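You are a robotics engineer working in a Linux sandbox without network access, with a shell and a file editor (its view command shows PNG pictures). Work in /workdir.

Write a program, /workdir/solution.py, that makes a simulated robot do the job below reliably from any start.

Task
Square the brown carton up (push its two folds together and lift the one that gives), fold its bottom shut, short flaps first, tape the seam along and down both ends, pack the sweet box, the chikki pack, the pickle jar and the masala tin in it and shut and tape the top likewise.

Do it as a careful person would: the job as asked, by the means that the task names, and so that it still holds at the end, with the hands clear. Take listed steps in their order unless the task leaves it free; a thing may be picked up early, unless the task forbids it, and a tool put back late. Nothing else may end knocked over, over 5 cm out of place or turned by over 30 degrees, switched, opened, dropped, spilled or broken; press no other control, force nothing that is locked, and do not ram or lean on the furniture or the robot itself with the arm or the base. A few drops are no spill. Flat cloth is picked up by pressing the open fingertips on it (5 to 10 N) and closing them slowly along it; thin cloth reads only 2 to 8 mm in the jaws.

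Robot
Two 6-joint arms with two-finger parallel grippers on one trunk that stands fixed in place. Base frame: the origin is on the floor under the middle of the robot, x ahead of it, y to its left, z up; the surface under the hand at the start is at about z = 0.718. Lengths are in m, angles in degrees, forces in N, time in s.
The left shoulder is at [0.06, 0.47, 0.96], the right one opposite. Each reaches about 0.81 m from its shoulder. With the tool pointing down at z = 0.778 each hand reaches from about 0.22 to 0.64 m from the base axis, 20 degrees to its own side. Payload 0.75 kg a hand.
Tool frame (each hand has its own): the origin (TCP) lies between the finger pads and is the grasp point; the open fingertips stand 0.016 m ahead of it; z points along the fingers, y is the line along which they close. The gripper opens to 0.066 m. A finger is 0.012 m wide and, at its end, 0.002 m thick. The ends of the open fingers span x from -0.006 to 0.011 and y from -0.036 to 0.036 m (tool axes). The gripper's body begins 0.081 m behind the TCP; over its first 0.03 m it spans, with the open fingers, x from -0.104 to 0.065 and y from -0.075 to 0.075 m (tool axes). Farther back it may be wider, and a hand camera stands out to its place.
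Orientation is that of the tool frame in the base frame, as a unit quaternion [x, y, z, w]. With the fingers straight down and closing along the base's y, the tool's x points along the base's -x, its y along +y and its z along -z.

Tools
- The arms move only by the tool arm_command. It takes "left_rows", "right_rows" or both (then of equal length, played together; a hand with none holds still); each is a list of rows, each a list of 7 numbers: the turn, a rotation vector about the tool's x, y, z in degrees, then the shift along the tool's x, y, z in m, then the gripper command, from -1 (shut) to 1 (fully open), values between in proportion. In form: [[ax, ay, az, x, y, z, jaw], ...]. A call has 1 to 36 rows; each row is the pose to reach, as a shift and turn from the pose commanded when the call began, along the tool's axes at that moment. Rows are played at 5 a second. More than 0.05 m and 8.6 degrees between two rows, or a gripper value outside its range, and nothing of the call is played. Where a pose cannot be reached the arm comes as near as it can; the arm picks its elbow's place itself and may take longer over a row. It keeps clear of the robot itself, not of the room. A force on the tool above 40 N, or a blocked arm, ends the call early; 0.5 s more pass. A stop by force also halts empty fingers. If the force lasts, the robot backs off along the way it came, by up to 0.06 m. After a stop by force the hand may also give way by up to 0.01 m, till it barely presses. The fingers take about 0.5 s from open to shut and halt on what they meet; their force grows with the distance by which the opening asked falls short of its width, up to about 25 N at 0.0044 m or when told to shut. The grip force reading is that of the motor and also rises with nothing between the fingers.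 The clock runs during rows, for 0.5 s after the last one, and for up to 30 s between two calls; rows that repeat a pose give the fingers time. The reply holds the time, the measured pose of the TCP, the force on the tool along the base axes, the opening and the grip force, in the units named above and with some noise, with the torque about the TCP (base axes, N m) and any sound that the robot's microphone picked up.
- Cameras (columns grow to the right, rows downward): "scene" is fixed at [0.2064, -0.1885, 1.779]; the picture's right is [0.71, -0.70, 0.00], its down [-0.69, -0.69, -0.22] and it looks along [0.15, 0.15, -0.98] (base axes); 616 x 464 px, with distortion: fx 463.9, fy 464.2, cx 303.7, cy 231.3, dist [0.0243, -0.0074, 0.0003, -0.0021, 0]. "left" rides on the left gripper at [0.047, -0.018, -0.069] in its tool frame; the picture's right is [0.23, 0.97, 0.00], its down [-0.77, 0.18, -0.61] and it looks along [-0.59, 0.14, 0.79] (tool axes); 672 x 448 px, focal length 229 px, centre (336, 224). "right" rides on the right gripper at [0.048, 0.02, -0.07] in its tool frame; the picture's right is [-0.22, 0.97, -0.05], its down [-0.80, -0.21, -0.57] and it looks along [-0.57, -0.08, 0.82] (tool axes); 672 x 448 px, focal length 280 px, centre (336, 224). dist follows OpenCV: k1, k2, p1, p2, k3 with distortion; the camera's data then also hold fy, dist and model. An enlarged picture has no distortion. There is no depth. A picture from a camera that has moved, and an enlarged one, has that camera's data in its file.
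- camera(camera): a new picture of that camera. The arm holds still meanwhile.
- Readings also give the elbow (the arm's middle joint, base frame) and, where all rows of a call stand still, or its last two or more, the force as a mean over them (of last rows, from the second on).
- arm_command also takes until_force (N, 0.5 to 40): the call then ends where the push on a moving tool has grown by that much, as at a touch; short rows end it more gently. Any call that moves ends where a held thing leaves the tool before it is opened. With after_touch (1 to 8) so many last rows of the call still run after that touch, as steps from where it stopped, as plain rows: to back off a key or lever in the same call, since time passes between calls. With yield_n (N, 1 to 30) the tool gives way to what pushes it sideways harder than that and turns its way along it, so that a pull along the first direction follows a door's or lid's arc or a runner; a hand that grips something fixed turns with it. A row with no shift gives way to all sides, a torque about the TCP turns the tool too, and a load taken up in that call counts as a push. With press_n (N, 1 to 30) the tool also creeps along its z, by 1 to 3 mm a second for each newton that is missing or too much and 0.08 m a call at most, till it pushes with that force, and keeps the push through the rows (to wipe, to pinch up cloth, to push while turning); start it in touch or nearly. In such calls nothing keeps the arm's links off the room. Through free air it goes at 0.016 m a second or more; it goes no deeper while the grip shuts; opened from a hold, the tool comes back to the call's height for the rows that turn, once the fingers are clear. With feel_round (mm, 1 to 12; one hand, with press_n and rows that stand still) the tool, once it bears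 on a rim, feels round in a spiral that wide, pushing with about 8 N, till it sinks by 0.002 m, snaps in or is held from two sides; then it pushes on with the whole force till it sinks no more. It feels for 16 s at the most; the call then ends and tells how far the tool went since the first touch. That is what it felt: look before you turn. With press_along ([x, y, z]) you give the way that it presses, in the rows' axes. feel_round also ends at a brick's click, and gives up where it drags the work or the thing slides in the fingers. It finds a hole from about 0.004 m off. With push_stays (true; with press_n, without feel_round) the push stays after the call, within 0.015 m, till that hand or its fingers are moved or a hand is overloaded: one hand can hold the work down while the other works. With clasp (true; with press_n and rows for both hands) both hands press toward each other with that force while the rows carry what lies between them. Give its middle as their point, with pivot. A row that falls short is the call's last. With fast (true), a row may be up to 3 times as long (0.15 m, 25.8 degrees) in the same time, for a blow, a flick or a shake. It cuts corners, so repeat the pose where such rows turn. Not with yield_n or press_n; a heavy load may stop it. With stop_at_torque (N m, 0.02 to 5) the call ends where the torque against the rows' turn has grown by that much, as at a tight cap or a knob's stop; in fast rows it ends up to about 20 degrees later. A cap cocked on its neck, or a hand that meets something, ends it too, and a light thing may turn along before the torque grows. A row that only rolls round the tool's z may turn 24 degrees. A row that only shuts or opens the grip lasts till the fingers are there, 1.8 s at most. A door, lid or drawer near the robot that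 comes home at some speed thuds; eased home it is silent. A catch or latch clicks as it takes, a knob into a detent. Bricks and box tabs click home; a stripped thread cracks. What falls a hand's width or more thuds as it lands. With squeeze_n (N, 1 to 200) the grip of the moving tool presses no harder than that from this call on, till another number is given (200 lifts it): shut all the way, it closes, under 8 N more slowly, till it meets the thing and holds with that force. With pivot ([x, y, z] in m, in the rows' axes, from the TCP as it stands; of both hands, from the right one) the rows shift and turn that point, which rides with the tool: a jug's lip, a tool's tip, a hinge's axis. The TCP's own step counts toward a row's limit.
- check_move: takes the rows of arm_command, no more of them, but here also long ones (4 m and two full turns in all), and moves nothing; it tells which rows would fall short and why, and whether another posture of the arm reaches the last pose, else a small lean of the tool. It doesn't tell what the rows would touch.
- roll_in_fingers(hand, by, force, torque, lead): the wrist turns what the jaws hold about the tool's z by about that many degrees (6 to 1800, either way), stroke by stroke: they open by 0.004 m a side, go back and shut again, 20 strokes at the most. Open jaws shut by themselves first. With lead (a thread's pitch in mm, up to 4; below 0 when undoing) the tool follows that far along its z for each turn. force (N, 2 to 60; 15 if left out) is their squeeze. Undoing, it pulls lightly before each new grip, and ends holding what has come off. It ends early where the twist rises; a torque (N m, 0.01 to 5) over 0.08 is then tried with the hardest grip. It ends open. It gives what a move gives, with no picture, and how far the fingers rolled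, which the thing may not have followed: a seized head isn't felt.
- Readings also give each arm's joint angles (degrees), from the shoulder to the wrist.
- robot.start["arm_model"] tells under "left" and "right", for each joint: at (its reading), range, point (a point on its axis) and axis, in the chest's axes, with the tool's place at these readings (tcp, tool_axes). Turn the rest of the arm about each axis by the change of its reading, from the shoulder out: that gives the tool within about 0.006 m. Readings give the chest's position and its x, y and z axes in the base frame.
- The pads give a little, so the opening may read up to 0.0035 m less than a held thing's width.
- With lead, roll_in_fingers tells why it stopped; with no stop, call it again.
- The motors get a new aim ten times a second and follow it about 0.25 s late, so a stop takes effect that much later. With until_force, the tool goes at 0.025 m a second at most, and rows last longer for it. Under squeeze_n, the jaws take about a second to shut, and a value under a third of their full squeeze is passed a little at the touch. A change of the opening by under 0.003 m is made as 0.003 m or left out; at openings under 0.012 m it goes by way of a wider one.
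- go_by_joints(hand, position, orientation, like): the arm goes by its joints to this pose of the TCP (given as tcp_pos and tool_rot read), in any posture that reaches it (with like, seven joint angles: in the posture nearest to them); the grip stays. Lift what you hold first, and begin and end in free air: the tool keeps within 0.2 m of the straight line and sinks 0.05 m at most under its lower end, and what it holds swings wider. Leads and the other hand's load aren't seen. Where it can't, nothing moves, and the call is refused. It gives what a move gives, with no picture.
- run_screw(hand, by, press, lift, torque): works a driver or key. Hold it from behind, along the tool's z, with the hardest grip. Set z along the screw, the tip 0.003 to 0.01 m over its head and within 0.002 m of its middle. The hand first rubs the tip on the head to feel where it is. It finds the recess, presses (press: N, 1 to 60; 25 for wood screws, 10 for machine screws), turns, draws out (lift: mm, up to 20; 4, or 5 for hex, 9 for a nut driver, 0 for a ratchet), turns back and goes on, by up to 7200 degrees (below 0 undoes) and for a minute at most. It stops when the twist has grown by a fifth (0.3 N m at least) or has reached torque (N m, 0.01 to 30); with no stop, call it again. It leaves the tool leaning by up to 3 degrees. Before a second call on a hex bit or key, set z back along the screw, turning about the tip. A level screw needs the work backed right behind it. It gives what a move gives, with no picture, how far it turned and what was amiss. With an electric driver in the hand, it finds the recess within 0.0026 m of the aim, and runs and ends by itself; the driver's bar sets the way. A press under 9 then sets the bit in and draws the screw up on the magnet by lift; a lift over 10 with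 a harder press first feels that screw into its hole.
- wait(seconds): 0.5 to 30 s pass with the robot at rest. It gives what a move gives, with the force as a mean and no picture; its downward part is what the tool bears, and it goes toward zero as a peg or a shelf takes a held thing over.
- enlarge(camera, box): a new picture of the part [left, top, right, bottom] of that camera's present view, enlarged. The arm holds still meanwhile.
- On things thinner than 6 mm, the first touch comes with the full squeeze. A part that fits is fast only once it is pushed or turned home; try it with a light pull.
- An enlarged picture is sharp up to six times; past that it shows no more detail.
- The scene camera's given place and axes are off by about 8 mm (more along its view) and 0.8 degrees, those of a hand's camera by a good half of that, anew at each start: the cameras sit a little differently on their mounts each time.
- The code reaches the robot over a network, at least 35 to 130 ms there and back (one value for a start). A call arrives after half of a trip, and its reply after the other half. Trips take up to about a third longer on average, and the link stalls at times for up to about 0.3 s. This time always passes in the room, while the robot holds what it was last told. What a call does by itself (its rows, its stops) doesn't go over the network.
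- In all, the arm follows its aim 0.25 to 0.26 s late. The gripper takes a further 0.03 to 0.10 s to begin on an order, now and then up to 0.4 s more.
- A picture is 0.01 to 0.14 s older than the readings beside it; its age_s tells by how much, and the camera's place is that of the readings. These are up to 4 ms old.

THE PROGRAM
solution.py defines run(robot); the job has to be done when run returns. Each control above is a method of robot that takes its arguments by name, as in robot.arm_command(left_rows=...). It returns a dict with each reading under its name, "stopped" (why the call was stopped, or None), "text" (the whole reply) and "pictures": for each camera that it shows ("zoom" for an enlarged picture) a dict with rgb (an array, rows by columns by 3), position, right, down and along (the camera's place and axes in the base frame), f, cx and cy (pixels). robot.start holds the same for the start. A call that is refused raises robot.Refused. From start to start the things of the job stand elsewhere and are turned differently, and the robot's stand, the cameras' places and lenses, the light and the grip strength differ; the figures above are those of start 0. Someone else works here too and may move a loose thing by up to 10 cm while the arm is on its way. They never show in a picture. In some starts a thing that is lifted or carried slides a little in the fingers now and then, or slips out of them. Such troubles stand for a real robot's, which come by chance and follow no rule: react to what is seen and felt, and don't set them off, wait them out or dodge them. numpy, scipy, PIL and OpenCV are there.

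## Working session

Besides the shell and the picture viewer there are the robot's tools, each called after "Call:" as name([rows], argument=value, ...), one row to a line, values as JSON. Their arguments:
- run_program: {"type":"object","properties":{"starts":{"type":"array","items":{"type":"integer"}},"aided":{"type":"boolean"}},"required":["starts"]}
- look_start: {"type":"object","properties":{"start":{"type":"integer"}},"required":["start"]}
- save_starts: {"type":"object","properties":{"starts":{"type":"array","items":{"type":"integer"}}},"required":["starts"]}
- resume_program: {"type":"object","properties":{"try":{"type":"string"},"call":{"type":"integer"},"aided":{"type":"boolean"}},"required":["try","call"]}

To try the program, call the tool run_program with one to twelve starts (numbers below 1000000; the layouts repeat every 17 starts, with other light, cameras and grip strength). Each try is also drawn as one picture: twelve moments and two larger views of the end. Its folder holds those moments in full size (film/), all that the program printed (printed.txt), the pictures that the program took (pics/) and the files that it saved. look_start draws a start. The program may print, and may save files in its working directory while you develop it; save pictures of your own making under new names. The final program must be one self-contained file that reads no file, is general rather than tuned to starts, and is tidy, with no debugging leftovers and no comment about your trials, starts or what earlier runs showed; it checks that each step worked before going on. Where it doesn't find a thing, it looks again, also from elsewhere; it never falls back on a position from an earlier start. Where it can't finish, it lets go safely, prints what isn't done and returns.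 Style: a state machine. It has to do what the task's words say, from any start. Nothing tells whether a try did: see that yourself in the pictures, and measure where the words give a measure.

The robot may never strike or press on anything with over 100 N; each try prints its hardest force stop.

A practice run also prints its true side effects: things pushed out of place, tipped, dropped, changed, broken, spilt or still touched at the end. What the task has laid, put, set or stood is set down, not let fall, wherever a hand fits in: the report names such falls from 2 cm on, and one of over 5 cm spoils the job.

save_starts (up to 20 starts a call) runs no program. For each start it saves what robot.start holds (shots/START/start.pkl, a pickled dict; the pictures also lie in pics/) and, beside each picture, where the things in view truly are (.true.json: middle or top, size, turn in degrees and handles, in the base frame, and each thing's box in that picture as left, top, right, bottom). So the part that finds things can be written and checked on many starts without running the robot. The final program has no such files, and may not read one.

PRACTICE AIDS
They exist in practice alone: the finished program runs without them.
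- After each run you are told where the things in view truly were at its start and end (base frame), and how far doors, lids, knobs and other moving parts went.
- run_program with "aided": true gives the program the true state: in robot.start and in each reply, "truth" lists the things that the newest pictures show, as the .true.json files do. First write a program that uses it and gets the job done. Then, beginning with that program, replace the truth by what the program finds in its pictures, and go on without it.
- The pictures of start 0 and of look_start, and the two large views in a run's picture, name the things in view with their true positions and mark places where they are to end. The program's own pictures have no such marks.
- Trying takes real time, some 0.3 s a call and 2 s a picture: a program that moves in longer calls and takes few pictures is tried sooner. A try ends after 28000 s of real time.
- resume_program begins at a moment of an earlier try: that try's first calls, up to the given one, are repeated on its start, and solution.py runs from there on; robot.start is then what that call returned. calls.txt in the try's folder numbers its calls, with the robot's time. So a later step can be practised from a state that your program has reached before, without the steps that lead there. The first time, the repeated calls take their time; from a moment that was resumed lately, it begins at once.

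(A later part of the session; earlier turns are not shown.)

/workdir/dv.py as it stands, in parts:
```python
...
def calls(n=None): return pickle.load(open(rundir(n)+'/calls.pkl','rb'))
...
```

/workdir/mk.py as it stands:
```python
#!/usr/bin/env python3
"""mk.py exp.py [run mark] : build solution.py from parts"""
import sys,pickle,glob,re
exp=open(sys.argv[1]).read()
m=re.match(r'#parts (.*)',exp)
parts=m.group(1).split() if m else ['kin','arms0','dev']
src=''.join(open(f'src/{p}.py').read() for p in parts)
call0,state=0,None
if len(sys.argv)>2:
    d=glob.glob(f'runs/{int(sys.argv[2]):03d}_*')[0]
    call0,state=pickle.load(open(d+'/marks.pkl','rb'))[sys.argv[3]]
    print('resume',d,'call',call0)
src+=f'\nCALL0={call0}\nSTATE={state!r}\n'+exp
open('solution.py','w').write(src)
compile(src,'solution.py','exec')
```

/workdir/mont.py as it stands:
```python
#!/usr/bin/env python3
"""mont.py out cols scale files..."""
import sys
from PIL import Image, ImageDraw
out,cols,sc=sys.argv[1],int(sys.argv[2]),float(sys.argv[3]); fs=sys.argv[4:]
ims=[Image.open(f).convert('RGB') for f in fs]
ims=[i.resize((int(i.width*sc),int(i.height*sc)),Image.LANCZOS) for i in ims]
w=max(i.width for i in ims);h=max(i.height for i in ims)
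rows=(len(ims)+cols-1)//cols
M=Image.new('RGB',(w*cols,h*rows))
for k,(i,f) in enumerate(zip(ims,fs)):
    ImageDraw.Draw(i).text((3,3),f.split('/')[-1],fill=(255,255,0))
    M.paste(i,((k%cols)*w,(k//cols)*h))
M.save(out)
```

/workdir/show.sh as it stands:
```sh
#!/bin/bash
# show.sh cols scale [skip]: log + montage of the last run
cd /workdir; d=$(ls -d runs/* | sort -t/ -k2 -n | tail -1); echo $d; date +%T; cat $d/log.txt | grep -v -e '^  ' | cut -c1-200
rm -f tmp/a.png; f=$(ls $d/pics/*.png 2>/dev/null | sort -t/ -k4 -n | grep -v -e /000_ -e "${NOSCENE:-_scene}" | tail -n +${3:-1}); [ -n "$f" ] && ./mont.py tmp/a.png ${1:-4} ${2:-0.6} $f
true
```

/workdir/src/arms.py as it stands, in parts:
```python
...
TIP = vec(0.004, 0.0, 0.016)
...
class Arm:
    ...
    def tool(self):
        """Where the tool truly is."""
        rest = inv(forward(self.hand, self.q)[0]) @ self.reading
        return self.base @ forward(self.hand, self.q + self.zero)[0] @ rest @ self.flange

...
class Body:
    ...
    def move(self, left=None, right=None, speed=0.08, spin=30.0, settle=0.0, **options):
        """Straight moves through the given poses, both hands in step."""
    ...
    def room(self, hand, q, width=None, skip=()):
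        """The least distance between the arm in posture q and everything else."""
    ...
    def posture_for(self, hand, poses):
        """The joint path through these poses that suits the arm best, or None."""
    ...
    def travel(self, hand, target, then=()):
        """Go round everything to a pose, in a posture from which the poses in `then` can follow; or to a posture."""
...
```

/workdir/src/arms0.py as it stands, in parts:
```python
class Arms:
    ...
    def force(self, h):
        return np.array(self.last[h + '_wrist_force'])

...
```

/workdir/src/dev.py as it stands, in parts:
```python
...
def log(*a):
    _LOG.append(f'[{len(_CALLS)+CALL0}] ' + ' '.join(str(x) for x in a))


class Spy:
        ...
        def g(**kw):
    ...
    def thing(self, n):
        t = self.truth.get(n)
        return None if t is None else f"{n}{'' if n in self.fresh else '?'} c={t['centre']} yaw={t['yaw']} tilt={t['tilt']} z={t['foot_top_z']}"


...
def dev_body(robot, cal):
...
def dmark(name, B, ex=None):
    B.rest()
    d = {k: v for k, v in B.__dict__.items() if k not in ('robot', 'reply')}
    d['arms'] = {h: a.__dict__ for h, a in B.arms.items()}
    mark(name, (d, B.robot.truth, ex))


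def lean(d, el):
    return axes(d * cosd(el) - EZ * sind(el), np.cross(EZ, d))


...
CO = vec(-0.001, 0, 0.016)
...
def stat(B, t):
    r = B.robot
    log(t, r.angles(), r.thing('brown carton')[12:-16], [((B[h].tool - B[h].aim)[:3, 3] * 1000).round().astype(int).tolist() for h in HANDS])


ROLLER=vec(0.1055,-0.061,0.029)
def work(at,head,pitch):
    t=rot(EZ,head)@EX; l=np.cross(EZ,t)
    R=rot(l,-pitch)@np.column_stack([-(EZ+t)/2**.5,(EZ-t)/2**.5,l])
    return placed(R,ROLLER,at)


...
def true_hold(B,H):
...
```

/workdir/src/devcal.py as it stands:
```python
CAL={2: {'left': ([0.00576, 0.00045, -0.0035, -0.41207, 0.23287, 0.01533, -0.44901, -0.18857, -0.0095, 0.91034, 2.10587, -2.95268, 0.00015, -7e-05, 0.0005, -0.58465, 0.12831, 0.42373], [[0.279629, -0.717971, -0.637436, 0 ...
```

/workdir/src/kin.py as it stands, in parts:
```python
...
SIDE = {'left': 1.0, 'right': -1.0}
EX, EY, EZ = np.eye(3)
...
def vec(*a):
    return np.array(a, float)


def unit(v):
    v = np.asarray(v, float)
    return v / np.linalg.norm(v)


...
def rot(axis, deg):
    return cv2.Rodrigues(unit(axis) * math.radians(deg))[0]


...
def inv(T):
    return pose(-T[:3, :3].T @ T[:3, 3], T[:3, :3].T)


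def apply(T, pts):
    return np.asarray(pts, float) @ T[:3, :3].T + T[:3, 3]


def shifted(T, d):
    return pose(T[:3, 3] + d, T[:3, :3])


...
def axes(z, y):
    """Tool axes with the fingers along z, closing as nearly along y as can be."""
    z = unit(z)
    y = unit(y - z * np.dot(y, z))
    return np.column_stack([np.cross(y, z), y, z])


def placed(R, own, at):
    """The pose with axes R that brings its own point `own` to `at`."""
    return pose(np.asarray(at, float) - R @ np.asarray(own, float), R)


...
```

View /workdir/tmp/a.png

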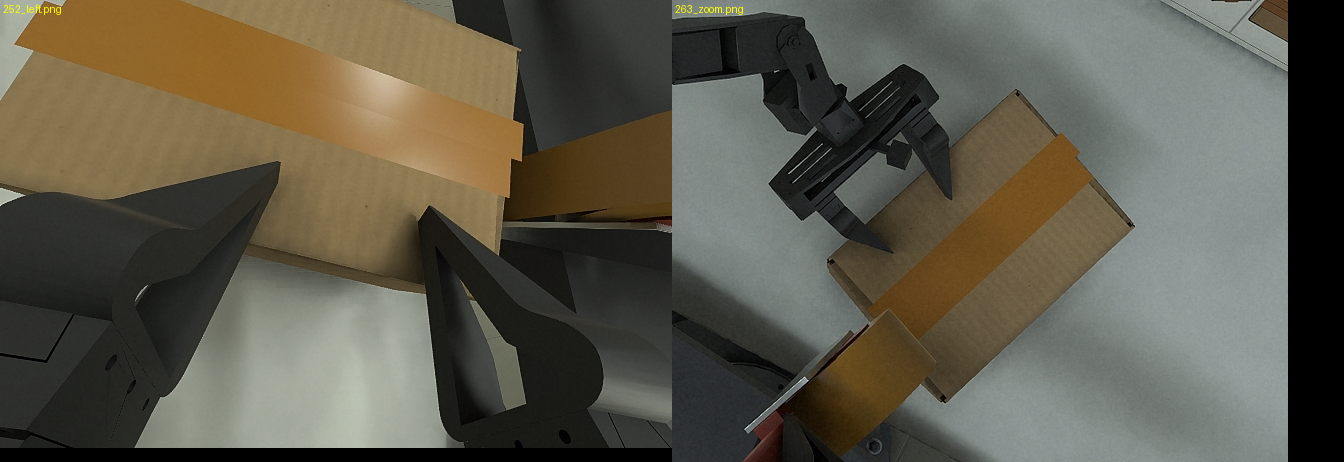

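```bash
cd /workdir && ls runs | head -60 | tr '\n' ' '; echo; ls runs/00[1-6]*/pics | head -80 | tr '\n' ' '; cat > tmp/t.py <<'E'
from dv import *
c=calls(48)
for n,kw,r in c[-4:]:
    print(n,[t['name'] for t in r.get('truth',[])])
for t in c[-2][2]['truth']:
    if 'gun' in t['name'] or 'tape' in t['name'] or 'inside' in t['name']: print(t)
E
python3 tmp/t.py; cat exp/e25.py exp/e27.py
```

```text
002_start0 003_start13 004_start2 005_start2 006_start2 007_start13 007_start16 007_start2 008_start2 009_start2 010_start2 011_start2 012_start2 013_start2 014_start2 015_start2 016_start2 017_start2 018_start2 019_start2 020_start2 021_start2 022_start2 023_start2 024_start2 025_start2 026_start2 027_start2 028_start2 029_start2 030_start2 031_start2 032_start2 033_start2 034_start2 035_start2 036_start2 037_start2 038_start2 039_start2 040_start2 041_start2 042_start2 043_start2 044_start2 045_start2 046_start2 047_start2 048_start2 
runs/002_start0/pics: 000_left.json 000_left.png 000_right.json 000_right.png 000_scene.json 000_scene.png  runs/003_start13/pics: 000_left.json 000_left.png 000_right.json 000_right.png 000_scene.json 000_scene.png 001_zoom.json 001_zoom.png 002_zoom.json 002_zoom.png 003_zoom.json 003_zoom.png 004_zoom.json 004_zoom.png 005_zoom.json 005_zoom.png 006_zoom.json 006_zoom.png 007_zoom.json 007_zoom.png 008_zoom.json 008_zoom.png 009_zoom.json 009_zoom.png  runs/004_start2/pics: 000_left.json 000_left.png 000_right.json 000_right.png 000_scene.json 000_scene.png 003_scene.json 003_scene.png 004_zoom.json 004_zoom.png 005_zoom.json 005_zoom.png 011_right.json 011_right.png 017_right.json 017_right.png 023_right.json 023_right.png 029_right.json 029_right.png 035_right.json 035_right.png 041_right.json 041_right.png 047_right.json 047_right.png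 053_right.json 053_right.png  runs/005_start2/pics: 000_left.json 000_left.png 000_right.json 000_right.png 000_scene.json 000_scene.png 005_zoom.json 005_zoom.png 007_zoom.json 007_zoom.png 011_zoom.json 011_zoom.png 013_zoom.json 013_zoom.png 014_left.json arm_command ['brown carton', 'sweet box', 'brown carton inside', 'chikki pack', 'pickle jar', 'masala tin', 'brown carton back bottom flap', 'red tape gun', 'brown carton back wall', 'brown carton left bottom flap', 'brown carton front bottom flap', 'brown carton right bottom flap', 'brown carton left wall', 'brown carton right wall', 'brown carton left top flap']
camera ['brown carton', 'sweet box', 'brown carton inside', 'chikki pack', 'pickle jar', 'masala tin', 'brown carton back bottom flap', 'red tape gun', 'brown carton back wall', 'brown carton left bottom flap', 'brown carton front bottom flap', 'brown carton right bottom flap', 'brown carton left wall', 'brown carton right wall', 'brown carton left top flap']
enlarge ['brown carton', 'sweet box', 'brown carton inside', 'chikki pack', 'pickle jar', 'masala tin', 'brown carton back bottom flap', 'red tape gun', 'brown carton back wall', 'brown carton left bottom flap', 'brown carton front bottom flap', 'brown carton right bottom flap', 'brown carton left wall', 'brown carton right wall', 'brown carton left top flap']
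wait ['brown carton', 'sweet box', 'brown carton inside', 'chikki pack', 'pickle jar', 'masala tin', 'brown carton back bottom flap', 'red tape gun', 'brown carton back wall', 'brown carton left bottom flap', 'brown carton front bottom flap', 'brown carton right bottom flap', 'brown carton left wall', 'brown carton right wall', 'brown carton left top flap']
{'name': 'brown carton inside', 'top': [0.386, -0.068, 0.892], 'size': [0.208, 0.138], 'yaw': -16.0}
{'name': 'red tape gun', 'centre': [0.216, -0.021, 1.102], 'size': [0.307, 0.125, 0.058], 'yaw': -19.0, 'tilt': 89, 'foot_top_z': [0.935, 1.268], 'handles': [[0.167, -0.005, 1.182]]}
#parts kin vis arms dev devcal
def main(robot):
    cal=CAL[2]; B,ex=dev_body(robot,cal); zt=B.table
    K0=true_rim(robot,-89)
    B.things['carton']=(K0@pose((0,0,-LONG_RIM)),vec(0.115,0.08,0.131))
    def P(s,X,z): return K0@placed(axes(EY*sind(10)-EZ*cosd(10),-EX),TIP,(-s*(0.1118-X/1000),0.026,z/1000-0.0039))
    for h,s in (('left',1),('right',-1)):
        B.grip(h,0.045); B.travel(h,P(s,14,105)); B.settle(h)
    for X,z in ((14,20),(14,-10),(10,-22),(3,-27)):
        for h in HANDS: B[h].push=(-EZ*(3 if z<0 else 0),TIP)
        B.move(left=P(1,X,z),right=P(-1,X,z),speed=0.04); stat(B,z)
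    for h in HANDS: B.grip(h,0); stat(B,(B['left'].width,B['right'].width))
    for h in HANDS: B.grip(h,0.045)
    for h in HANDS: B[h].push=(0*EZ,TIP)
    B.move(left=[P(1,14,-10),P(1,14,105)],right=[P(-1,14,-10),P(-1,14,105)],speed=0.05); stat(B,'free')
    B.move(left=P(1,-150,120))
    K=pose((0.38,-0.09,K0[2,3]),rot(EZ,-15))
    def G(d): return placed(axes(-EZ,EY),TIP,(0,-0.0775,FLAP-d))
    way=[K0@G(-0.03),K0@G(0.055),shifted(K0@G(0.055),EZ*0.008),shifted(K@G(0.055),EZ*0.008),K@G(0.055),K@G(-0.03)]
    B.grip('right',0.04); B.travel('right',way[0],way[1:]); B.settle('right')
    B.move(right=way[1],speed=0.05); B.grip('right',0); stat(B,'pinched')
    B.move(right=way[2:5],speed=0.05); stat(B,'turned'); B.grip('right',0.04); B.move(right=way[5]); stat(B,'free')
    if robot.fresh: K=true_rim(robot,-15); log(K[:3,3])
    B.things['carton']=(K@pose((0,0,-LONG_RIM)),vec(0.115,0.08,0.131))
    def P(s,X,z,el,*_):
        n=-EY*s
        return K@placed(lean(n,el),vec(0.0093,0,0.016),-n*0.0769+n*X/1000+EZ*z/1000)
    steps=[(-12,105,-17,0),(22,89,-17,0),(42,76,-17,5),(58,58,-17,6),(68,40,-10,6),(70,24,3,6),(64,12,12,6),(55,2,20,8),(50,0,25,9),(45,25,30,2),(35,70,30,0)]
    for h,s in (('left',1),('right',-1)):
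        B.grip(h,0.066); B.travel(h,P(s,*steps[0]),[P(s,*a) for a in steps]); B.settle(h)
    for a in steps[1:]:
        for h in HANDS: B[h].push=(-EZ*a[3],TIP)
        B.move(left=P(1,*a),right=P(-1,*a),speed=0.03,spin=20); stat(B,a)
    B.move(left=P(1,0,110,30),right=P(-1,0,110,30))
    K=true_rim(robot,-15); B.things['carton']=(K@pose((0,0,-LONG_RIM-0.012)),vec(0.115,0.08,0.12))
    g=robot.truth['red tape gun']; R=rot(EZ,g['yaw']); G=pose(vec(*g['centre'][:2],zt)-R@vec(-0.0365,-0.0087,0),R)
    def hold(el): return placed(lean(EX,el)@rot(EZ,180),(0.004,0,0.006),(-0.069,-0.024,0.018))
    H=hold(46); T=G@H
    W=work(vec(0.51,-0.2,zt+0.2),164,20)@H
    way=[shifted(T,EZ*0.07-R@EX*0.005),shifted(T,-R@EX*0.005),T,shifted(T,EZ*0.04),shifted(T,EZ*0.1)]
    B.grip('right',OPEN); B.travel('right',way[0],way[1:]); B.settle('right'); log(robot.thing('red tape gun'))
    box=B.things.pop('red tape gun')
    B.move(right=way[1:3],speed=0.05); rp(B,'right'); B.grip('right',0); rp(B,'right'); gun_in_hand(B,H)
    B['right'].weight=(3.0,apply(inv(H),(-0.01,-0.01,0.029)))
    B.move(right=way[3],speed=0.03); gun_in_hand(B,H); B.move(right=way[4]); gun_in_hand(B,H); B.rest(3); rp(B,'right'); gun_in_hand(B,H)
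    B['right'].held=np.c_[apply(inv(H),[(0,0,0.029),(0.09,-0.05,0.029)]),(0.06,0.04)]
    B.travel('right',W); rp(B,'right'); gun_in_hand(B,H)
    H=placed(lean(EX,39)@rot(EZ,180),(0.004,0,0.006),(-0.0715,-0.026,0.018))
    def L(y,z,el,*_): return K@placed(lean(-EY,el)@rot(EZ,180),CO,(-0.03,y/1000,z/1000))
    steps=[(-32,75,17,0),(-32,52,17,2),(-28,35,17,5),(-18,18,19,7),(-10,2,23,10)]
    B.travel('left',L(*steps[0]),[L(*a) for a in steps]); B.settle('left')
    for a in steps[1:]:
        B['left'].push=(-EZ*a[3],TIP); B.move(left=L(*a),speed=0.03); stat(B,a)
    K=true_rim(robot,-15); log(K[:3,3]); dmark('held',B,(K,H,G))
#parts kin vis arms dev devcal
def main(robot):
    cal=CAL[2]; B,(K,H,G)=dev_body(robot,cal); zt=B.table
    def W(x,z,pitch,f,roll): return K@turned(work(vec(x/1000,0,z/1000),180,pitch),vec(x/1000,0,z/1000),EX,roll)@H
    def go(*a,speed=0.03):
        B['right'].push=(vec(0,0,-a[3]),apply(inv(H),ROLLER))
        B.move(right=W(*a),speed=speed,spin=20); r=B['right']
        log(a,(apply(inv(K)@r.tool@inv(H),ROLLER)*1000).round(),r.force.round(),robot.truth['red tape gun']['tilt'])
    for p,f in ((20,8),(45,8)):
        go(50,35,p,0,0); H=true_hold(B,H); go(80,25,p,0,0); go(80,14,p,f,0); go(75,14,p,f,2,speed=0.005); go(70,14,p,f,4,speed=0.005); go(65,14,p,f,7,speed=0.005); go(45,14,p,f,3,speed=0.015); robot.camera(camera='left'); go(35,35,p,0,0); robot.camera(camera='left')
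    log(B.reply.keys())
```

```bash
cd /workdir && ./mont.py tmp/a.png 3 0.8 runs/003_start13/pics/00[1-9]_zoom.png
```

```text
(no output)
```

View /workdir/tmp/a.png

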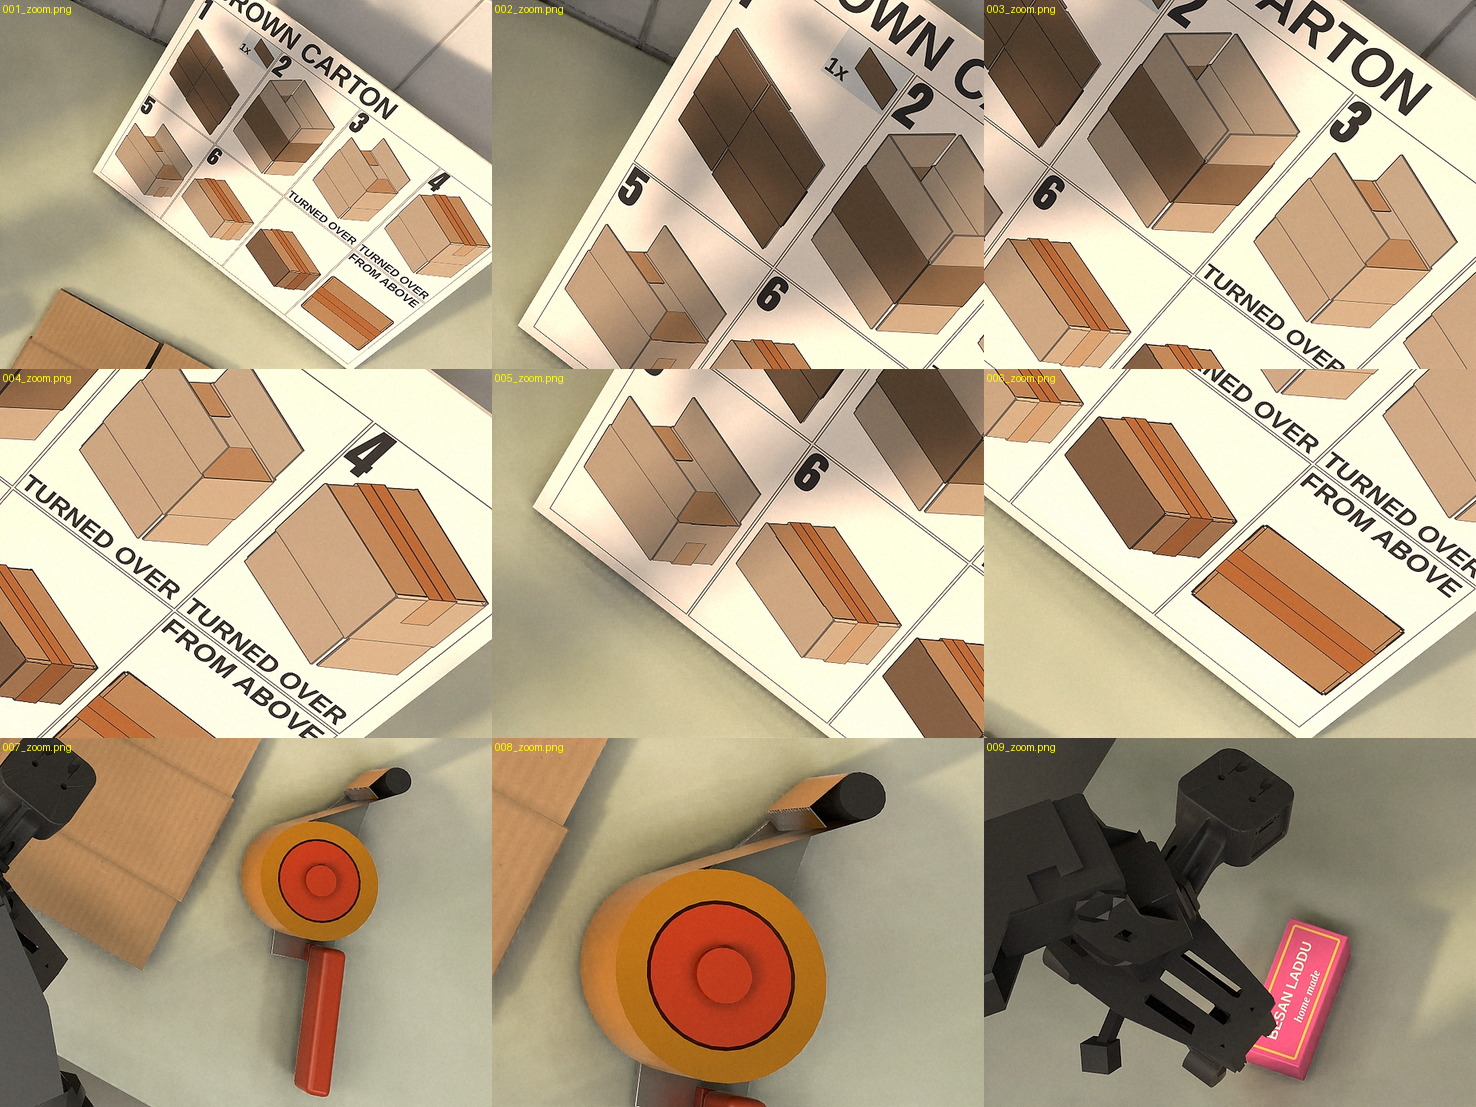

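```bash
cd /workdir && cat >> src/dev.py <<'E'


def look_from(B, hand, eye, target, ups=(0, 180, 90, -90, 45, -45, 135, -135)):
    """dev: bring the hand's camera near eye, looking at target"""
    s = SIDE[hand]
    cz = unit(vec(-0.58, 0.11 * s, 0.805)); cp = vec(0.047, -0.019 * s, -0.069)
    C = axes(cz, EY)
    for a in ups:
        z = unit(np.asarray(target) - eye)
        R = axes(z, np.cross(EZ, z)) @ rot(EZ, a + 180) @ C.T
        T = placed(R, cp, eye)
        p = B.posture_for(hand, [T])
        if p is not None and B.room(hand, p[0]) > 0.015:
            B.travel(hand, T)
            return B.robot.camera(camera=hand)
    log('no look', eye)
E
cat > exp/e29.py <<'E'
#parts kin vis arms dev devcal
def main(robot):
    cal=CAL[2]; B,(K,H,G)=dev_body(robot,cal); zt=B.table
    def W(x,z,pitch,*_): return K@work(vec(x/1000,0,z/1000),180,pitch)@H
    B['left'].push=(0*EZ,TIP); B.move(left=shifted(B['left'].aim,vec(0,0.05,0.08)))
    B.travel('right',work(vec(0.4,-0.4,zt+0.25),164,20)@H)
    look_from(B,'left',apply(K,(0.24,0.15,0.08)),apply(K,(0.11,0,-0.03)))
    look_from(B,'left',apply(K,(-0.22,0.12,0.1)),apply(K,(-0.11,0,-0.03)))
E
./mk.py exp/e29.py 48 cut && python3 dry.py v | tail -5
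```

```text
resume runs/048_start2 call 215
0.872 []
UNREACHABLE left
0.721 []
dry ok
[215] no look [0.6605 0.0083 0.9787]
```

Call:
resume_program(try="048_start2", call=215, aided=true)

```text
start 2: the program ran to its end; ended at 441 s after 5 calls; force stops 0; side effects: tape gun is still touched; picture: runs/049_start2/film.png
truly, at the start (base frame, m): brown carton middle [0.467, -0.07, 0.713], turned -84.0 degrees; sweet box middle [0.398, 0.142, 0.728], turned 170.0 degrees; brown carton inside top [0.418, -0.075, 0.79], turned -84.0 degrees; chikki pack middle [0.403, 0.253, 0.725], turned 167.0 degrees; pickle jar middle [0.271, 0.347, 0.74], turned 69.0 degrees; masala tin middle [0.287, 0.13, 0.734], turned -77.0 degrees; brown carton front bottom flap middle [0.374, -0.079, 0.713], turned to 0.0 degrees (shut 90.0, open 0.0); brown carton left bottom flap middle [0.374, -0.044, 0.719], turned to 0.0 degrees (shut 90.0, open 0.0); brown carton back bottom flap middle [0.388, -0.229, 0.722], turned to 0.0 degrees (shut 90.0, open 0.0); brown carton left wall middle [0.464, -0.035, 0.719], turned to 2.0 degrees (shut 90.0, open 0.0); brown carton back wall middle [0.482, -0.22, 0.722], turned to 178.0 degrees (shut 90.0, open 0.0); brown carton left top flap middle [0.553, -0.027, 0.719], turned to 0.0 degrees (shut 90.0, open 0.0); brown carton front top flap middle [0.561, -0.061, 0.713], turned to 0.0 degrees (shut 90.0, open 0.0); brown carton back top flap middle [0.575, -0.21, 0.722], turned to 0.0 degrees (shut 90.0, open 0.0); red tape gun middle [0.501, -0.437, 0.74], turned 9.0 degrees
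truly, at the end (base frame, m): brown carton middle [0.363, -0.149, 0.843], turned -16.0 degrees; sweet box middle [0.442, 0.485, 0.728], turned 90.0 degrees; brown carton inside top [0.384, -0.075, 0.892], turned -16.0 degrees; chikki pack middle [0.55, 0.484, 0.725], turned 90.0 degrees; pickle jar middle [0.271, 0.347, 0.74], turned 69.0 degrees; masala tin middle [0.317, 0.482, 0.734], turned -47.0 degrees; red tape gun middle [0.387, -0.395, 1.107], turned -17.0 degrees; brown carton left bottom flap middle [0.315, -0.057, 0.889], turned to 98.0 degrees (shut 90.0, open 0.0); brown carton left wall middle [0.279, -0.046, 0.843], turned to 87.4 degrees (shut 90.0, open 0.0); brown carton back bottom flap middle [0.401, -0.04, 0.898], turned to 90.5 degrees (shut 90.0, open 0.0); brown carton back wall middle [0.411, -0.003, 0.842], turned to 92.6 degrees (shut 90.0, open 0.0); brown carton front bottom flap middle [0.373, -0.112, 0.898], turned to 90.5 degrees (shut 90.0, open 0.0); brown carton left top flap middle [0.279, -0.046, 0.753], turned to 0.1 degrees (shut 90.0, open 0.0); brown carton back top flap middle [0.41, -0.007, 0.749], turned to 6.4 degrees (shut 90.0, open 0.0); brown carton right bottom flap middle [0.459, -0.095, 0.889], turned to 97.8 degrees (shut 90.0, open 0.0); brown carton front top flap middle [0.363, -0.15, 0.749], turned to -0.4 degrees (shut 90.0, open 0.0)
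truly, parts that move: brown carton front bottom flap turns from 90 (shut) to 0 (open) degrees: 0 at the start, 0 to 90.5 on the way, 90.5 at the end; brown carton left bottom flap turns from 90 (shut) to 0 (open) degrees: 0 at the start, 0 to 98.2 on the way, 98 at the end; brown carton back bottom flap turns from 90 (shut) to 0 (open) degrees: 0 at the start, 0 to 90.5 on the way, 90.5 at the end; brown carton left wall turns from 90 (shut) to 0 (open) degrees: 2 at the start, 2 to 87.4 on the way, 87.4 at the end; brown carton back wall turns from 90 (shut) to 0 (open) degrees: 178 at the start, 92.6 to 178 on the way, 92.6 at the end; brown carton left top flap turns from 90 (shut) to 0 (open) degrees: 0 at the start, 0 to 0.1 on the way, 0.1 at the end; brown carton front top flap turns from 90 (shut) to 0 (open) degrees: 0 at the start, -0.4 to 0 on the way, -0.4 at the end; brown carton back top flap turns from 90 (shut) to 0 (open) degrees: 0 at the start, 0 to 6.4 on the way, 6.4 at the end
```

```bash
cd /workdir && ./show.sh 2 1
```

```text
runs/049_start2
11:04:31
[217] TEXT heard: snap
[217] no look [0.6605 0.0083 0.9787]
```

View /workdir/tmp/a.png

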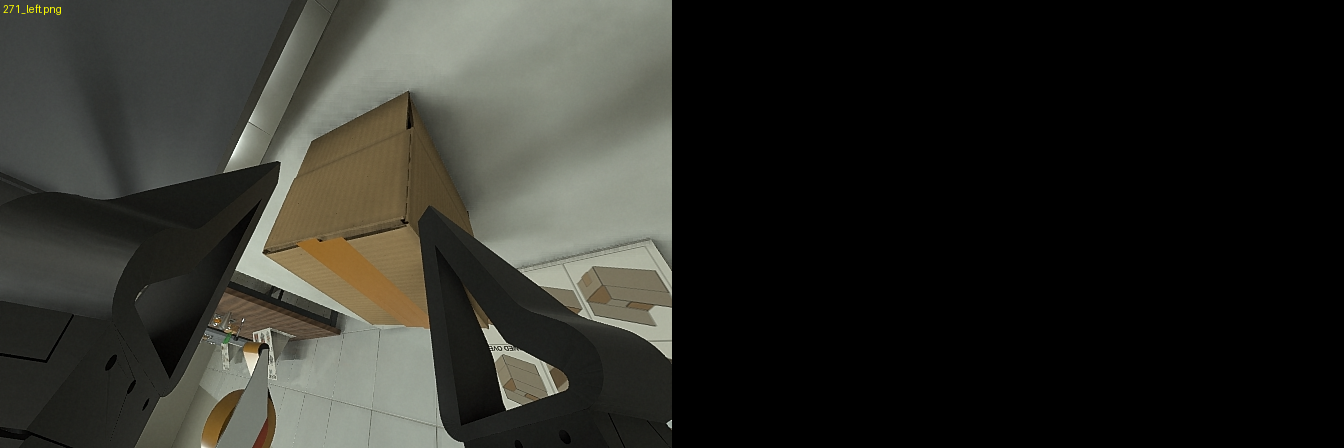

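```bash
cd /workdir
cat > exp/e30.py <<'E'
#parts kin vis arms dev devcal
def main(robot):
    cal=CAL[2]; B,(K,H,G)=dev_body(robot,cal); zt=B.table
    def W(x,z,pitch,fx,fz,yaw=0): return K@work(vec(x/1000,0,z/1000),180+yaw,pitch)@H
    def go(*a,speed=0.03):
        B['right'].push=(K[:3,:3]@vec(a[3],0,a[4]),apply(inv(H),ROLLER))
        B.move(right=W(*a),speed=speed,spin=20); r=B['right']; g=robot.truth['red tape gun']
        log(a,(apply(inv(K)@r.tool@inv(H),ROLLER)*1000).round(),g['tilt'],(apply(inv(K),g['centre'])*1000).round(),r.force.round(),robot.thing('brown carton')[12:-24])
    go(150,10,25,0,0); go(140,-45,38,0,0)
    if robot.fresh: H=true_hold(B,H)
    log(robot.truth['brown carton right wall'])
    go(135,-40,42,0,0)
    for z,f,s in ((-40,6,1),(-25,10,-1),(-12,10,1)):
        for yaw in (-8,-5,-3,-1,1,3,5,8): go(126,z,42,-f,0,yaw*s)
E
./mk.py exp/e30.py 44 held && python3 dry.py | tail -5
```

```text
resume runs/044_start2 call 183
dry ok
```

Call:
resume_program(try="044_start2", call=183, aided=true)

```text
start 2: the program ran to its end; ended at 391 s after 27 calls; force stops 0; side effects: carton back bottom is still touched; carton front bottom is still touched; tape gun is still touched; picture: runs/050_start2/film.png
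truly, at the start (base frame, m): brown carton middle [0.467, -0.07, 0.713], turned -84.0 degrees; sweet box middle [0.398, 0.142, 0.728], turned 170.0 degrees; brown carton inside top [0.418, -0.075, 0.79], turned -84.0 degrees; chikki pack middle [0.403, 0.253, 0.725], turned 167.0 degrees; pickle jar middle [0.271, 0.347, 0.74], turned 69.0 degrees; masala tin middle [0.287, 0.13, 0.734], turned -77.0 degrees; brown carton front bottom flap middle [0.374, -0.079, 0.713], turned to 0.0 degrees (shut 90.0, open 0.0); brown carton left bottom flap middle [0.374, -0.044, 0.719], turned to 0.0 degrees (shut 90.0, open 0.0); brown carton back bottom flap middle [0.388, -0.229, 0.722], turned to 0.0 degrees (shut 90.0, open 0.0); brown carton left wall middle [0.464, -0.035, 0.719], turned to 2.0 degrees (shut 90.0, open 0.0); brown carton back wall middle [0.482, -0.22, 0.722], turned to 178.0 degrees (shut 90.0, open 0.0); brown carton left top flap middle [0.553, -0.027, 0.719], turned to 0.0 degrees (shut 90.0, open 0.0); brown carton front top flap middle [0.561, -0.061, 0.713], turned to 0.0 degrees (shut 90.0, open 0.0); brown carton back top flap middle [0.575, -0.21, 0.722], turned to 0.0 degrees (shut 90.0, open 0.0); red tape gun middle [0.501, -0.437, 0.74], turned 9.0 degrees
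truly, at the end (base frame, m): brown carton middle [0.364, -0.142, 0.843], turned -16.0 degrees; sweet box middle [0.442, 0.485, 0.728], turned 90.0 degrees; brown carton inside top [0.385, -0.068, 0.892], turned -16.0 degrees; chikki pack middle [0.55, 0.484, 0.725], turned 90.0 degrees; pickle jar middle [0.271, 0.347, 0.74], turned 69.0 degrees; masala tin middle [0.317, 0.482, 0.734], turned -47.0 degrees; brown carton left bottom flap middle [0.317, -0.05, 0.889], turned to 97.9 degrees (shut 90.0, open 0.0); brown carton front bottom flap middle [0.375, -0.105, 0.898], turned to 90.5 degrees (shut 90.0, open 0.0); brown carton back bottom flap middle [0.402, -0.033, 0.898], turned to 89.4 degrees (shut 90.0, open 0.0); red tape gun middle [0.547, -0.105, 1.029], turned -5.0 degrees; brown carton left wall middle [0.281, -0.039, 0.842], turned to 87.4 degrees (shut 90.0, open 0.0); brown carton back wall middle [0.413, 0.003, 0.841], turned to 92.6 degrees (shut 90.0, open 0.0); brown carton right bottom flap middle [0.46, -0.088, 0.889], turned to 97.8 degrees (shut 90.0, open 0.0); brown carton right wall middle [0.496, -0.1, 0.842], turned to 87.4 degrees (shut 90.0, open 0.0); brown carton left top flap middle [0.281, -0.039, 0.752], turned to 0.1 degrees (shut 90.0, open 0.0); leaflet middle [0.827, -0.089, 0.844], turned -88.0 degrees
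truly, parts that move: brown carton front bottom flap turns from 90 (shut) to 0 (open) degrees: 0 at the start, 0 to 90.5 on the way, 90.5 at the end; brown carton left bottom flap turns from 90 (shut) to 0 (open) degrees: 0 at the start, 0 to 97.9 on the way, 97.9 at the end; brown carton back bottom flap turns from 90 (shut) to 0 (open) degrees: 0 at the start, 0 to 89.4 on the way, 89.4 at the end; brown carton left wall turns from 90 (shut) to 0 (open) degrees: 2 at the start, 2 to 87.4 on the way, 87.4 at the end; brown carton back wall turns from 90 (shut) to 0 (open) degrees: 178 at the start, 92.6 to 178 on the way, 92.6 at the end; brown carton left top flap turns from 90 (shut) to 0 (open) degrees: 0 at the start, 0 to 0.1 on the way, 0.1 at the end; brown carton front top flap turns from 90 (shut) to 0 (open) degrees: 0 at the start, 0 to 0 on the way, 0 at the end; brown carton back top flap turns from 90 (shut) to 0 (open) degrees: 0 at the start, 0 to 0 on the way, 0 at the end
```

```bash
cd /workdir && ./show.sh 2 1
```

```text
runs/050_start2
11:06:14
[184] (150, 10, 25, 0, 0) [149.  -3.   9.] 88 [149.  -1. 160.] [-15. -11. -12.]  c=[0.364, -0.143, 0.843] yaw=-16.0 
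[185] (140, -45, 38, 0, 0) [139.  -2. -45.] 89 [172.  -1. 102.] [-17.  -8. -10.]  c=[0.364, -0.143, 0.843] yaw=-16.0 
[185] hold [-0.2 -1.4 -1.4  0.3 -1.2  0.2] 0.7 89
[185] {'name': 'brown carton right wall', 'centre': [0.496, -0.1, 0.842], 'moves': 'turns', 'axis': [0.0, 0.01, 1.0], 'pivot': [0.471, -0.171, 0.843], 'now': 87.4, 'shut_open': [90.0, 0.0]}
[186] (135, -40, 42, 0, 0) [133.  -2. -41.] 90 [179.  -1. 102.] [-21. -10. -11.]  c=[0.364, -0.143, 0.843] yaw=-16.0 
[187] (126, -40, 42, -6, 0, -8) [121.  -0. -43.] 90 [168.  -5.  99.] [25. 10. -1.]  c=[0.364, -0.143, 0.843] yaw=-16.0 
[188] TEXT heard: rip
[188] (126, -40, 42, -6, 0, -5) [118.   0. -40.] 90 [167.  -3. 103.] [-14. -11. -10.]  c=[0.364, -0.142, 0.843] yaw=-16.0 
[189] (126, -40, 42, -6, 0, -3) [117.   0. -41.] 90 [167.  -2. 102.] [-15. -10. -10.]  c=[0.364, -0.142, 0.843] yaw=-16.0 
[190] (126, -40, 42, -6, 0, -1) [118.  -1. -41.] 90 [167.  -1. 102.] [-16. -11. -10.]  c=[0.364, -0.142, 0.843] yaw=-16.0 
[191] (126, -40, 42, -6, 0, 1) [118.  -0. -41.] 90 [166.   2. 102.] [-16. -11. -11.]  c=[0.364, -0.142, 0.843] yaw=-16.0 
[192] (126, -40, 42, -6, 0, 3) [118.   0. -41.] 90 [168.   3. 102.] [-17. -10. -10.]  c=[0.364, -0.142, 0.843] yaw=-16.0 
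[193] (126, -40, 42, -6, 0, 5) [118.  -0. -40.] 90 [167.   4. 103.] [-17. -11. -10.]  c=[0.364, -0.142, 0.843] yaw=-16.0 
[194] (126, -40, 42, -6, 0, 8) [118.  -1. -40.] 90 [167.   7. 103.] [-19. -10. -11.]  c=[0.364, -0.142, 0.843] yaw=-16.0 
[195] TEXT heard: rip
[195] (126, -25, 42, -10, 0, 8) [110.   1. -27.] 90 [165.   7. 116.] [-18. -13. -13.]  c=[0.364, -0.142, 0.843] yaw=-16.0 
[196] (126, -25, 42, -10, 0, 5) [109.   3. -29.] 90 [165.   8. 113.] [30. 10.  2.]  c=[0.364, -0.142, 0.843] yaw=-16.0 
[197] (126, -25, 42, -10, 0, 3) [108.   4. -28.] 90 [164.   7. 114.] [30. 10.  1.]  c=[0.364, -0.142, 0.843] yaw=-16.0 
[198] (126, -25, 42, -10, 0, 1) [107.   4. -28.] 90 [163.   5. 114.] [28. 10.  1.]  c=[0.364, -0.142, 0.843] yaw=-16.0 
[199] (126, -25, 42, -10, 0, -1) [107.   4. -28.] 90 [163.   3. 114.] [26.  9.  1.]  c=[0.364, -0.142, 0.843] yaw=-16.0 
[200] (126, -25, 42, -10, 0, -3) [107.   5. -28.] 90 [162.   3. 113.] [28. 10.  2.]  c=[0.364, -0.142, 0.843] yaw=-16.0 
[201] (126, -25, 42, -10, 0, -5) [107.   5. -28.] 90 [162.   2. 113.] [26. 10.  1.]  c=[0.364, -0.142, 0.843] yaw=-16.0 
[202] (126, -25, 42, -10, 0, -8) [108.   5. -28.] 90 [162.  -2. 114.] [26. 10. -0.]  c=[0.364, -0.142, 0.843] yaw=-16.0 
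[203] (126, -12, 42, -10, 0, -8) [108.   3. -21.] 90 [162.  -3. 121.] [ -2.  -6. -12.]  c=[0.364, -0.142, 0.843] yaw=-16.0 
[204] TEXT heard: rip
[204] (126, -12, 42, -10, 0, -5) [107.   5. -11.] 90 [161.   0. 131.] [-17. -11. -12.]  c=[0.364, -0.142, 0.843] yaw=-16.0 
[205] (126, -12, 42, -10, 0, -3) [106.   5. -12.] 90 [161.   2. 130.] [-17. -12. -13.]  c=[0.364, -0.142, 0.843] yaw=-16.0 
[206] (126, -12, 42, -10, 0, -1) [106.   5. -12.] 90 [161.   3. 130.] [-16. -11. -12.]  c=[0.364, -0.142, 0.843] yaw=-16.0 
[207] (126, -12, 42, -10, 0, 1) [107.   5. -12.] 90 [162.   4. 130.] [-16. -12. -12.]  c=[0.364, -0.142, 0.843] yaw=-16.0 
[208] (126, -12, 42, -10, 0, 3) [107.   4. -12.] 90 [162.   6. 130.] [-18. -11. -12.]  c=[0.364, -0.142, 0.843] yaw=-16.0 
[209] (126, -12, 42, -10, 0, 5) [107.   3. -12.] 90 [163.   8. 130.] [-17. -11. -12.]  c=[0.364, -0.142, 0.843] yaw=-16.0 
[210] (126, -12, 42, -10, 0, 8) [108.   3. -12.] 90 [162.  10. 130.] [-19. -11. -13.]  c=[0.364, -0.142, 0.843] yaw=-16.0 
```

```bash
cd /workdir
cat > exp/e31.py <<'E'
#parts kin vis arms dev devcal
def main(robot):
    cal=CAL[2]; B,(K,H,G)=dev_body(robot,cal); zt=B.table
    def W(x,z,pitch,fx,fz,yaw=0): return K@work(vec(x/1000,0,z/1000),180+yaw,pitch)@H
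    def L(y,z,el,*_): return K@placed(lean(-EY,el)@rot(EZ,180),CO,(-0.03,y/1000,z/1000))
    def go(*a,speed=0.02):
        B['right'].push=(K[:3,:3]@vec(a[3],0,a[4]),apply(inv(H),ROLLER))
        B.move(right=W(*a),speed=speed,spin=20); r=B['right']; g=robot.truth['red tape gun']
        log(a,(apply(inv(K)@r.tool@inv(H),ROLLER)*1000).round(),g['tilt'],(apply(inv(K),g['centre'])*1000).round(),r.width,robot.thing('brown carton')[12:-24])
    go(150,10,25,0,0); go(140,-55,40,0,0)
    if robot.fresh: H=true_hold(B,H)
    go(130,-60,42,0,0)
    for z in (-60,-52,-44,-36,-28,-20,-12,-4,2): go(126,z,42,-11,0)
    for a in [(124,12,38,-7,-3),(112,16,33,-2,-6),(100,14,33,0,-7),(90,14,33,0,-7),(80,14,33,0,-7),(70,14,33,0,-7),(60,14,33,0,-7),(50,14,33,0,-7)]: go(*a)
    B['left'].push=(0*EZ,TIP); B.move(left=[L(-5,15,25),L(50,15,30)],speed=0.04); stat(B,'lifted')
    B['left'].push=(-10*EZ,TIP); B.move(left=L(50,2,35),speed=0.03); stat(B,'pressed')
    for a in [(0,14,25,0,-7),(-50,14,15,0,-8),(-100,14,5,0,-9),(-112,14,0,0,-9),(-122,10,-15,5,-6),(-126,2,-25,8,-1)]: go(*a)
    for z in (-4,-12,-20,-28,-36,-44,-52,-60): go(-126,z,-30,9,0)
    dmark('end',B,(K,H,G))
    for p in (-20,-10,0,10,20,30): go(-126,-60,p,9,0)
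    for a in [(-126,-70,30,8,0),(-126,-80,30,8,0),(-145,-80,30,0,0),(-160,-80,30,0,0),(-160,60,25,0,0)]: go(*a)
    B['left'].push=(0*EZ,TIP); B.move(left=shifted(B['left'].aim,vec(0,0.05,0.08)))
    for k in range(8): B.move(right=shifted(B['right'].aim,vec(0.01,-0.03,0))); log('away',k)
    B.travel('right',work(vec(0.4,-0.4,zt+0.25),164,20)@H)
    look_from(B,'left',apply(K,(0.18,0.17,0.05)),apply(K,(0.11,0,-0.03)))
    look_from(B,'left',apply(K,(-0.22,0.12,0.1)),apply(K,(-0.11,0,-0.03)))
    dmark('cut',B,(K,H,G))
E
./mk.py exp/e31.py 44 held && python3 dry.py | tail -15
```

```text
resume runs/044_start2 call 183
UNREACHABLE left
0.683 []
UNREACHABLE left
0.733 []
UNREACHABLE left
0.814 []
dry ok
```

Call:
resume_program(try="044_start2", call=183, aided=true)

```text
start 2: the program ran to its end; ended at 480 s after 63 calls; force stops 0; side effects: tape gun is still touched; picture: runs/051_start2/film.png
truly, at the start (base frame, m): brown carton middle [0.467, -0.07, 0.713], turned -84.0 degrees; sweet box middle [0.398, 0.142, 0.728], turned 170.0 degrees; brown carton inside top [0.418, -0.075, 0.79], turned -84.0 degrees; chikki pack middle [0.403, 0.253, 0.725], turned 167.0 degrees; pickle jar middle [0.271, 0.347, 0.74], turned 69.0 degrees; masala tin middle [0.287, 0.13, 0.734], turned -77.0 degrees; brown carton front bottom flap middle [0.374, -0.079, 0.713], turned to 0.0 degrees (shut 90.0, open 0.0); brown carton left bottom flap middle [0.374, -0.044, 0.719], turned to 0.0 degrees (shut 90.0, open 0.0); brown carton back bottom flap middle [0.388, -0.229, 0.722], turned to 0.0 degrees (shut 90.0, open 0.0); brown carton left wall middle [0.464, -0.035, 0.719], turned to 2.0 degrees (shut 90.0, open 0.0); brown carton back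 wall middle [0.482, -0.22, 0.722], turned to 178.0 degrees (shut 90.0, open 0.0); brown carton left top flap middle [0.553, -0.027, 0.719], turned to 0.0 degrees (shut 90.0, open 0.0); brown carton front top flap middle [0.561, -0.061, 0.713], turned to 0.0 degrees (shut 90.0, open 0.0); brown carton back top flap middle [0.575, -0.21, 0.722], turned to 0.0 degrees (shut 90.0, open 0.0); red tape gun middle [0.501, -0.437, 0.74], turned 9.0 degrees
truly, at the end (base frame, m): brown carton middle [0.361, -0.145, 0.843], turned -17.0 degrees; sweet box middle [0.442, 0.485, 0.728], turned 90.0 degrees; brown carton inside top [0.383, -0.071, 0.892], turned -17.0 degrees; chikki pack middle [0.55, 0.484, 0.725], turned 90.0 degrees; pickle jar middle [0.271, 0.347, 0.74], turned 69.0 degrees; masala tin middle [0.317, 0.482, 0.734], turned -47.0 degrees; red tape gun middle [0.382, -0.42, 1.104], turned -58.0 degrees; brown carton left bottom flap middle [0.315, -0.052, 0.889], turned to 97.9 degrees (shut 90.0, open 0.0); brown carton left wall middle [0.279, -0.039, 0.842], turned to 87.4 degrees (shut 90.0, open 0.0); brown carton back bottom flap middle [0.401, -0.036, 0.898], turned to 90.5 degrees (shut 90.0, open 0.0); brown carton back wall middle [0.412, 0.0, 0.842], turned to 92.6 degrees (shut 90.0, open 0.0); brown carton front bottom flap middle [0.372, -0.108, 0.898], turned to 90.5 degrees (shut 90.0, open 0.0); brown carton left top flap middle [0.279, -0.04, 0.752], turned to 0.1 degrees (shut 90.0, open 0.0); brown carton right bottom flap middle [0.458, -0.092, 0.889], turned to 97.8 degrees (shut 90.0, open 0.0); brown carton back top flap middle [0.41, -0.005, 0.749], turned to 8.2 degrees (shut 90.0, open 0.0); brown carton front top flap middle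 [0.361, -0.145, 0.749], turned to 0.3 degrees (shut 90.0, open 0.0)
truly, parts that move: brown carton front bottom flap turns from 90 (shut) to 0 (open) degrees: 0 at the start, 0 to 90.6 on the way, 90.5 at the end; brown carton left bottom flap turns from 90 (shut) to 0 (open) degrees: 0 at the start, 0 to 99.8 on the way, 97.9 at the end; brown carton back bottom flap turns from 90 (shut) to 0 (open) degrees: 0 at the start, 0 to 90.5 on the way, 90.5 at the end; brown carton left wall turns from 90 (shut) to 0 (open) degrees: 2 at the start, 2 to 87.4 on the way, 87.4 at the end; brown carton back wall turns from 90 (shut) to 0 (open) degrees: 178 at the start, 92.6 to 178 on the way, 92.6 at the end; brown carton left top flap turns from 90 (shut) to 0 (open) degrees: 0 at the start, 0 to 0.1 on the way, 0.1 at the end; brown carton front top flap turns from 90 (shut) to 0 (open) degrees: 0 at the start, 0 to 0.3 on the way, 0.3 at the end; brown carton back top flap turns from 90 (shut) to 0 (open) degrees: 0 at the start, 0 to 8.2 on the way, 8.2 at the end
```

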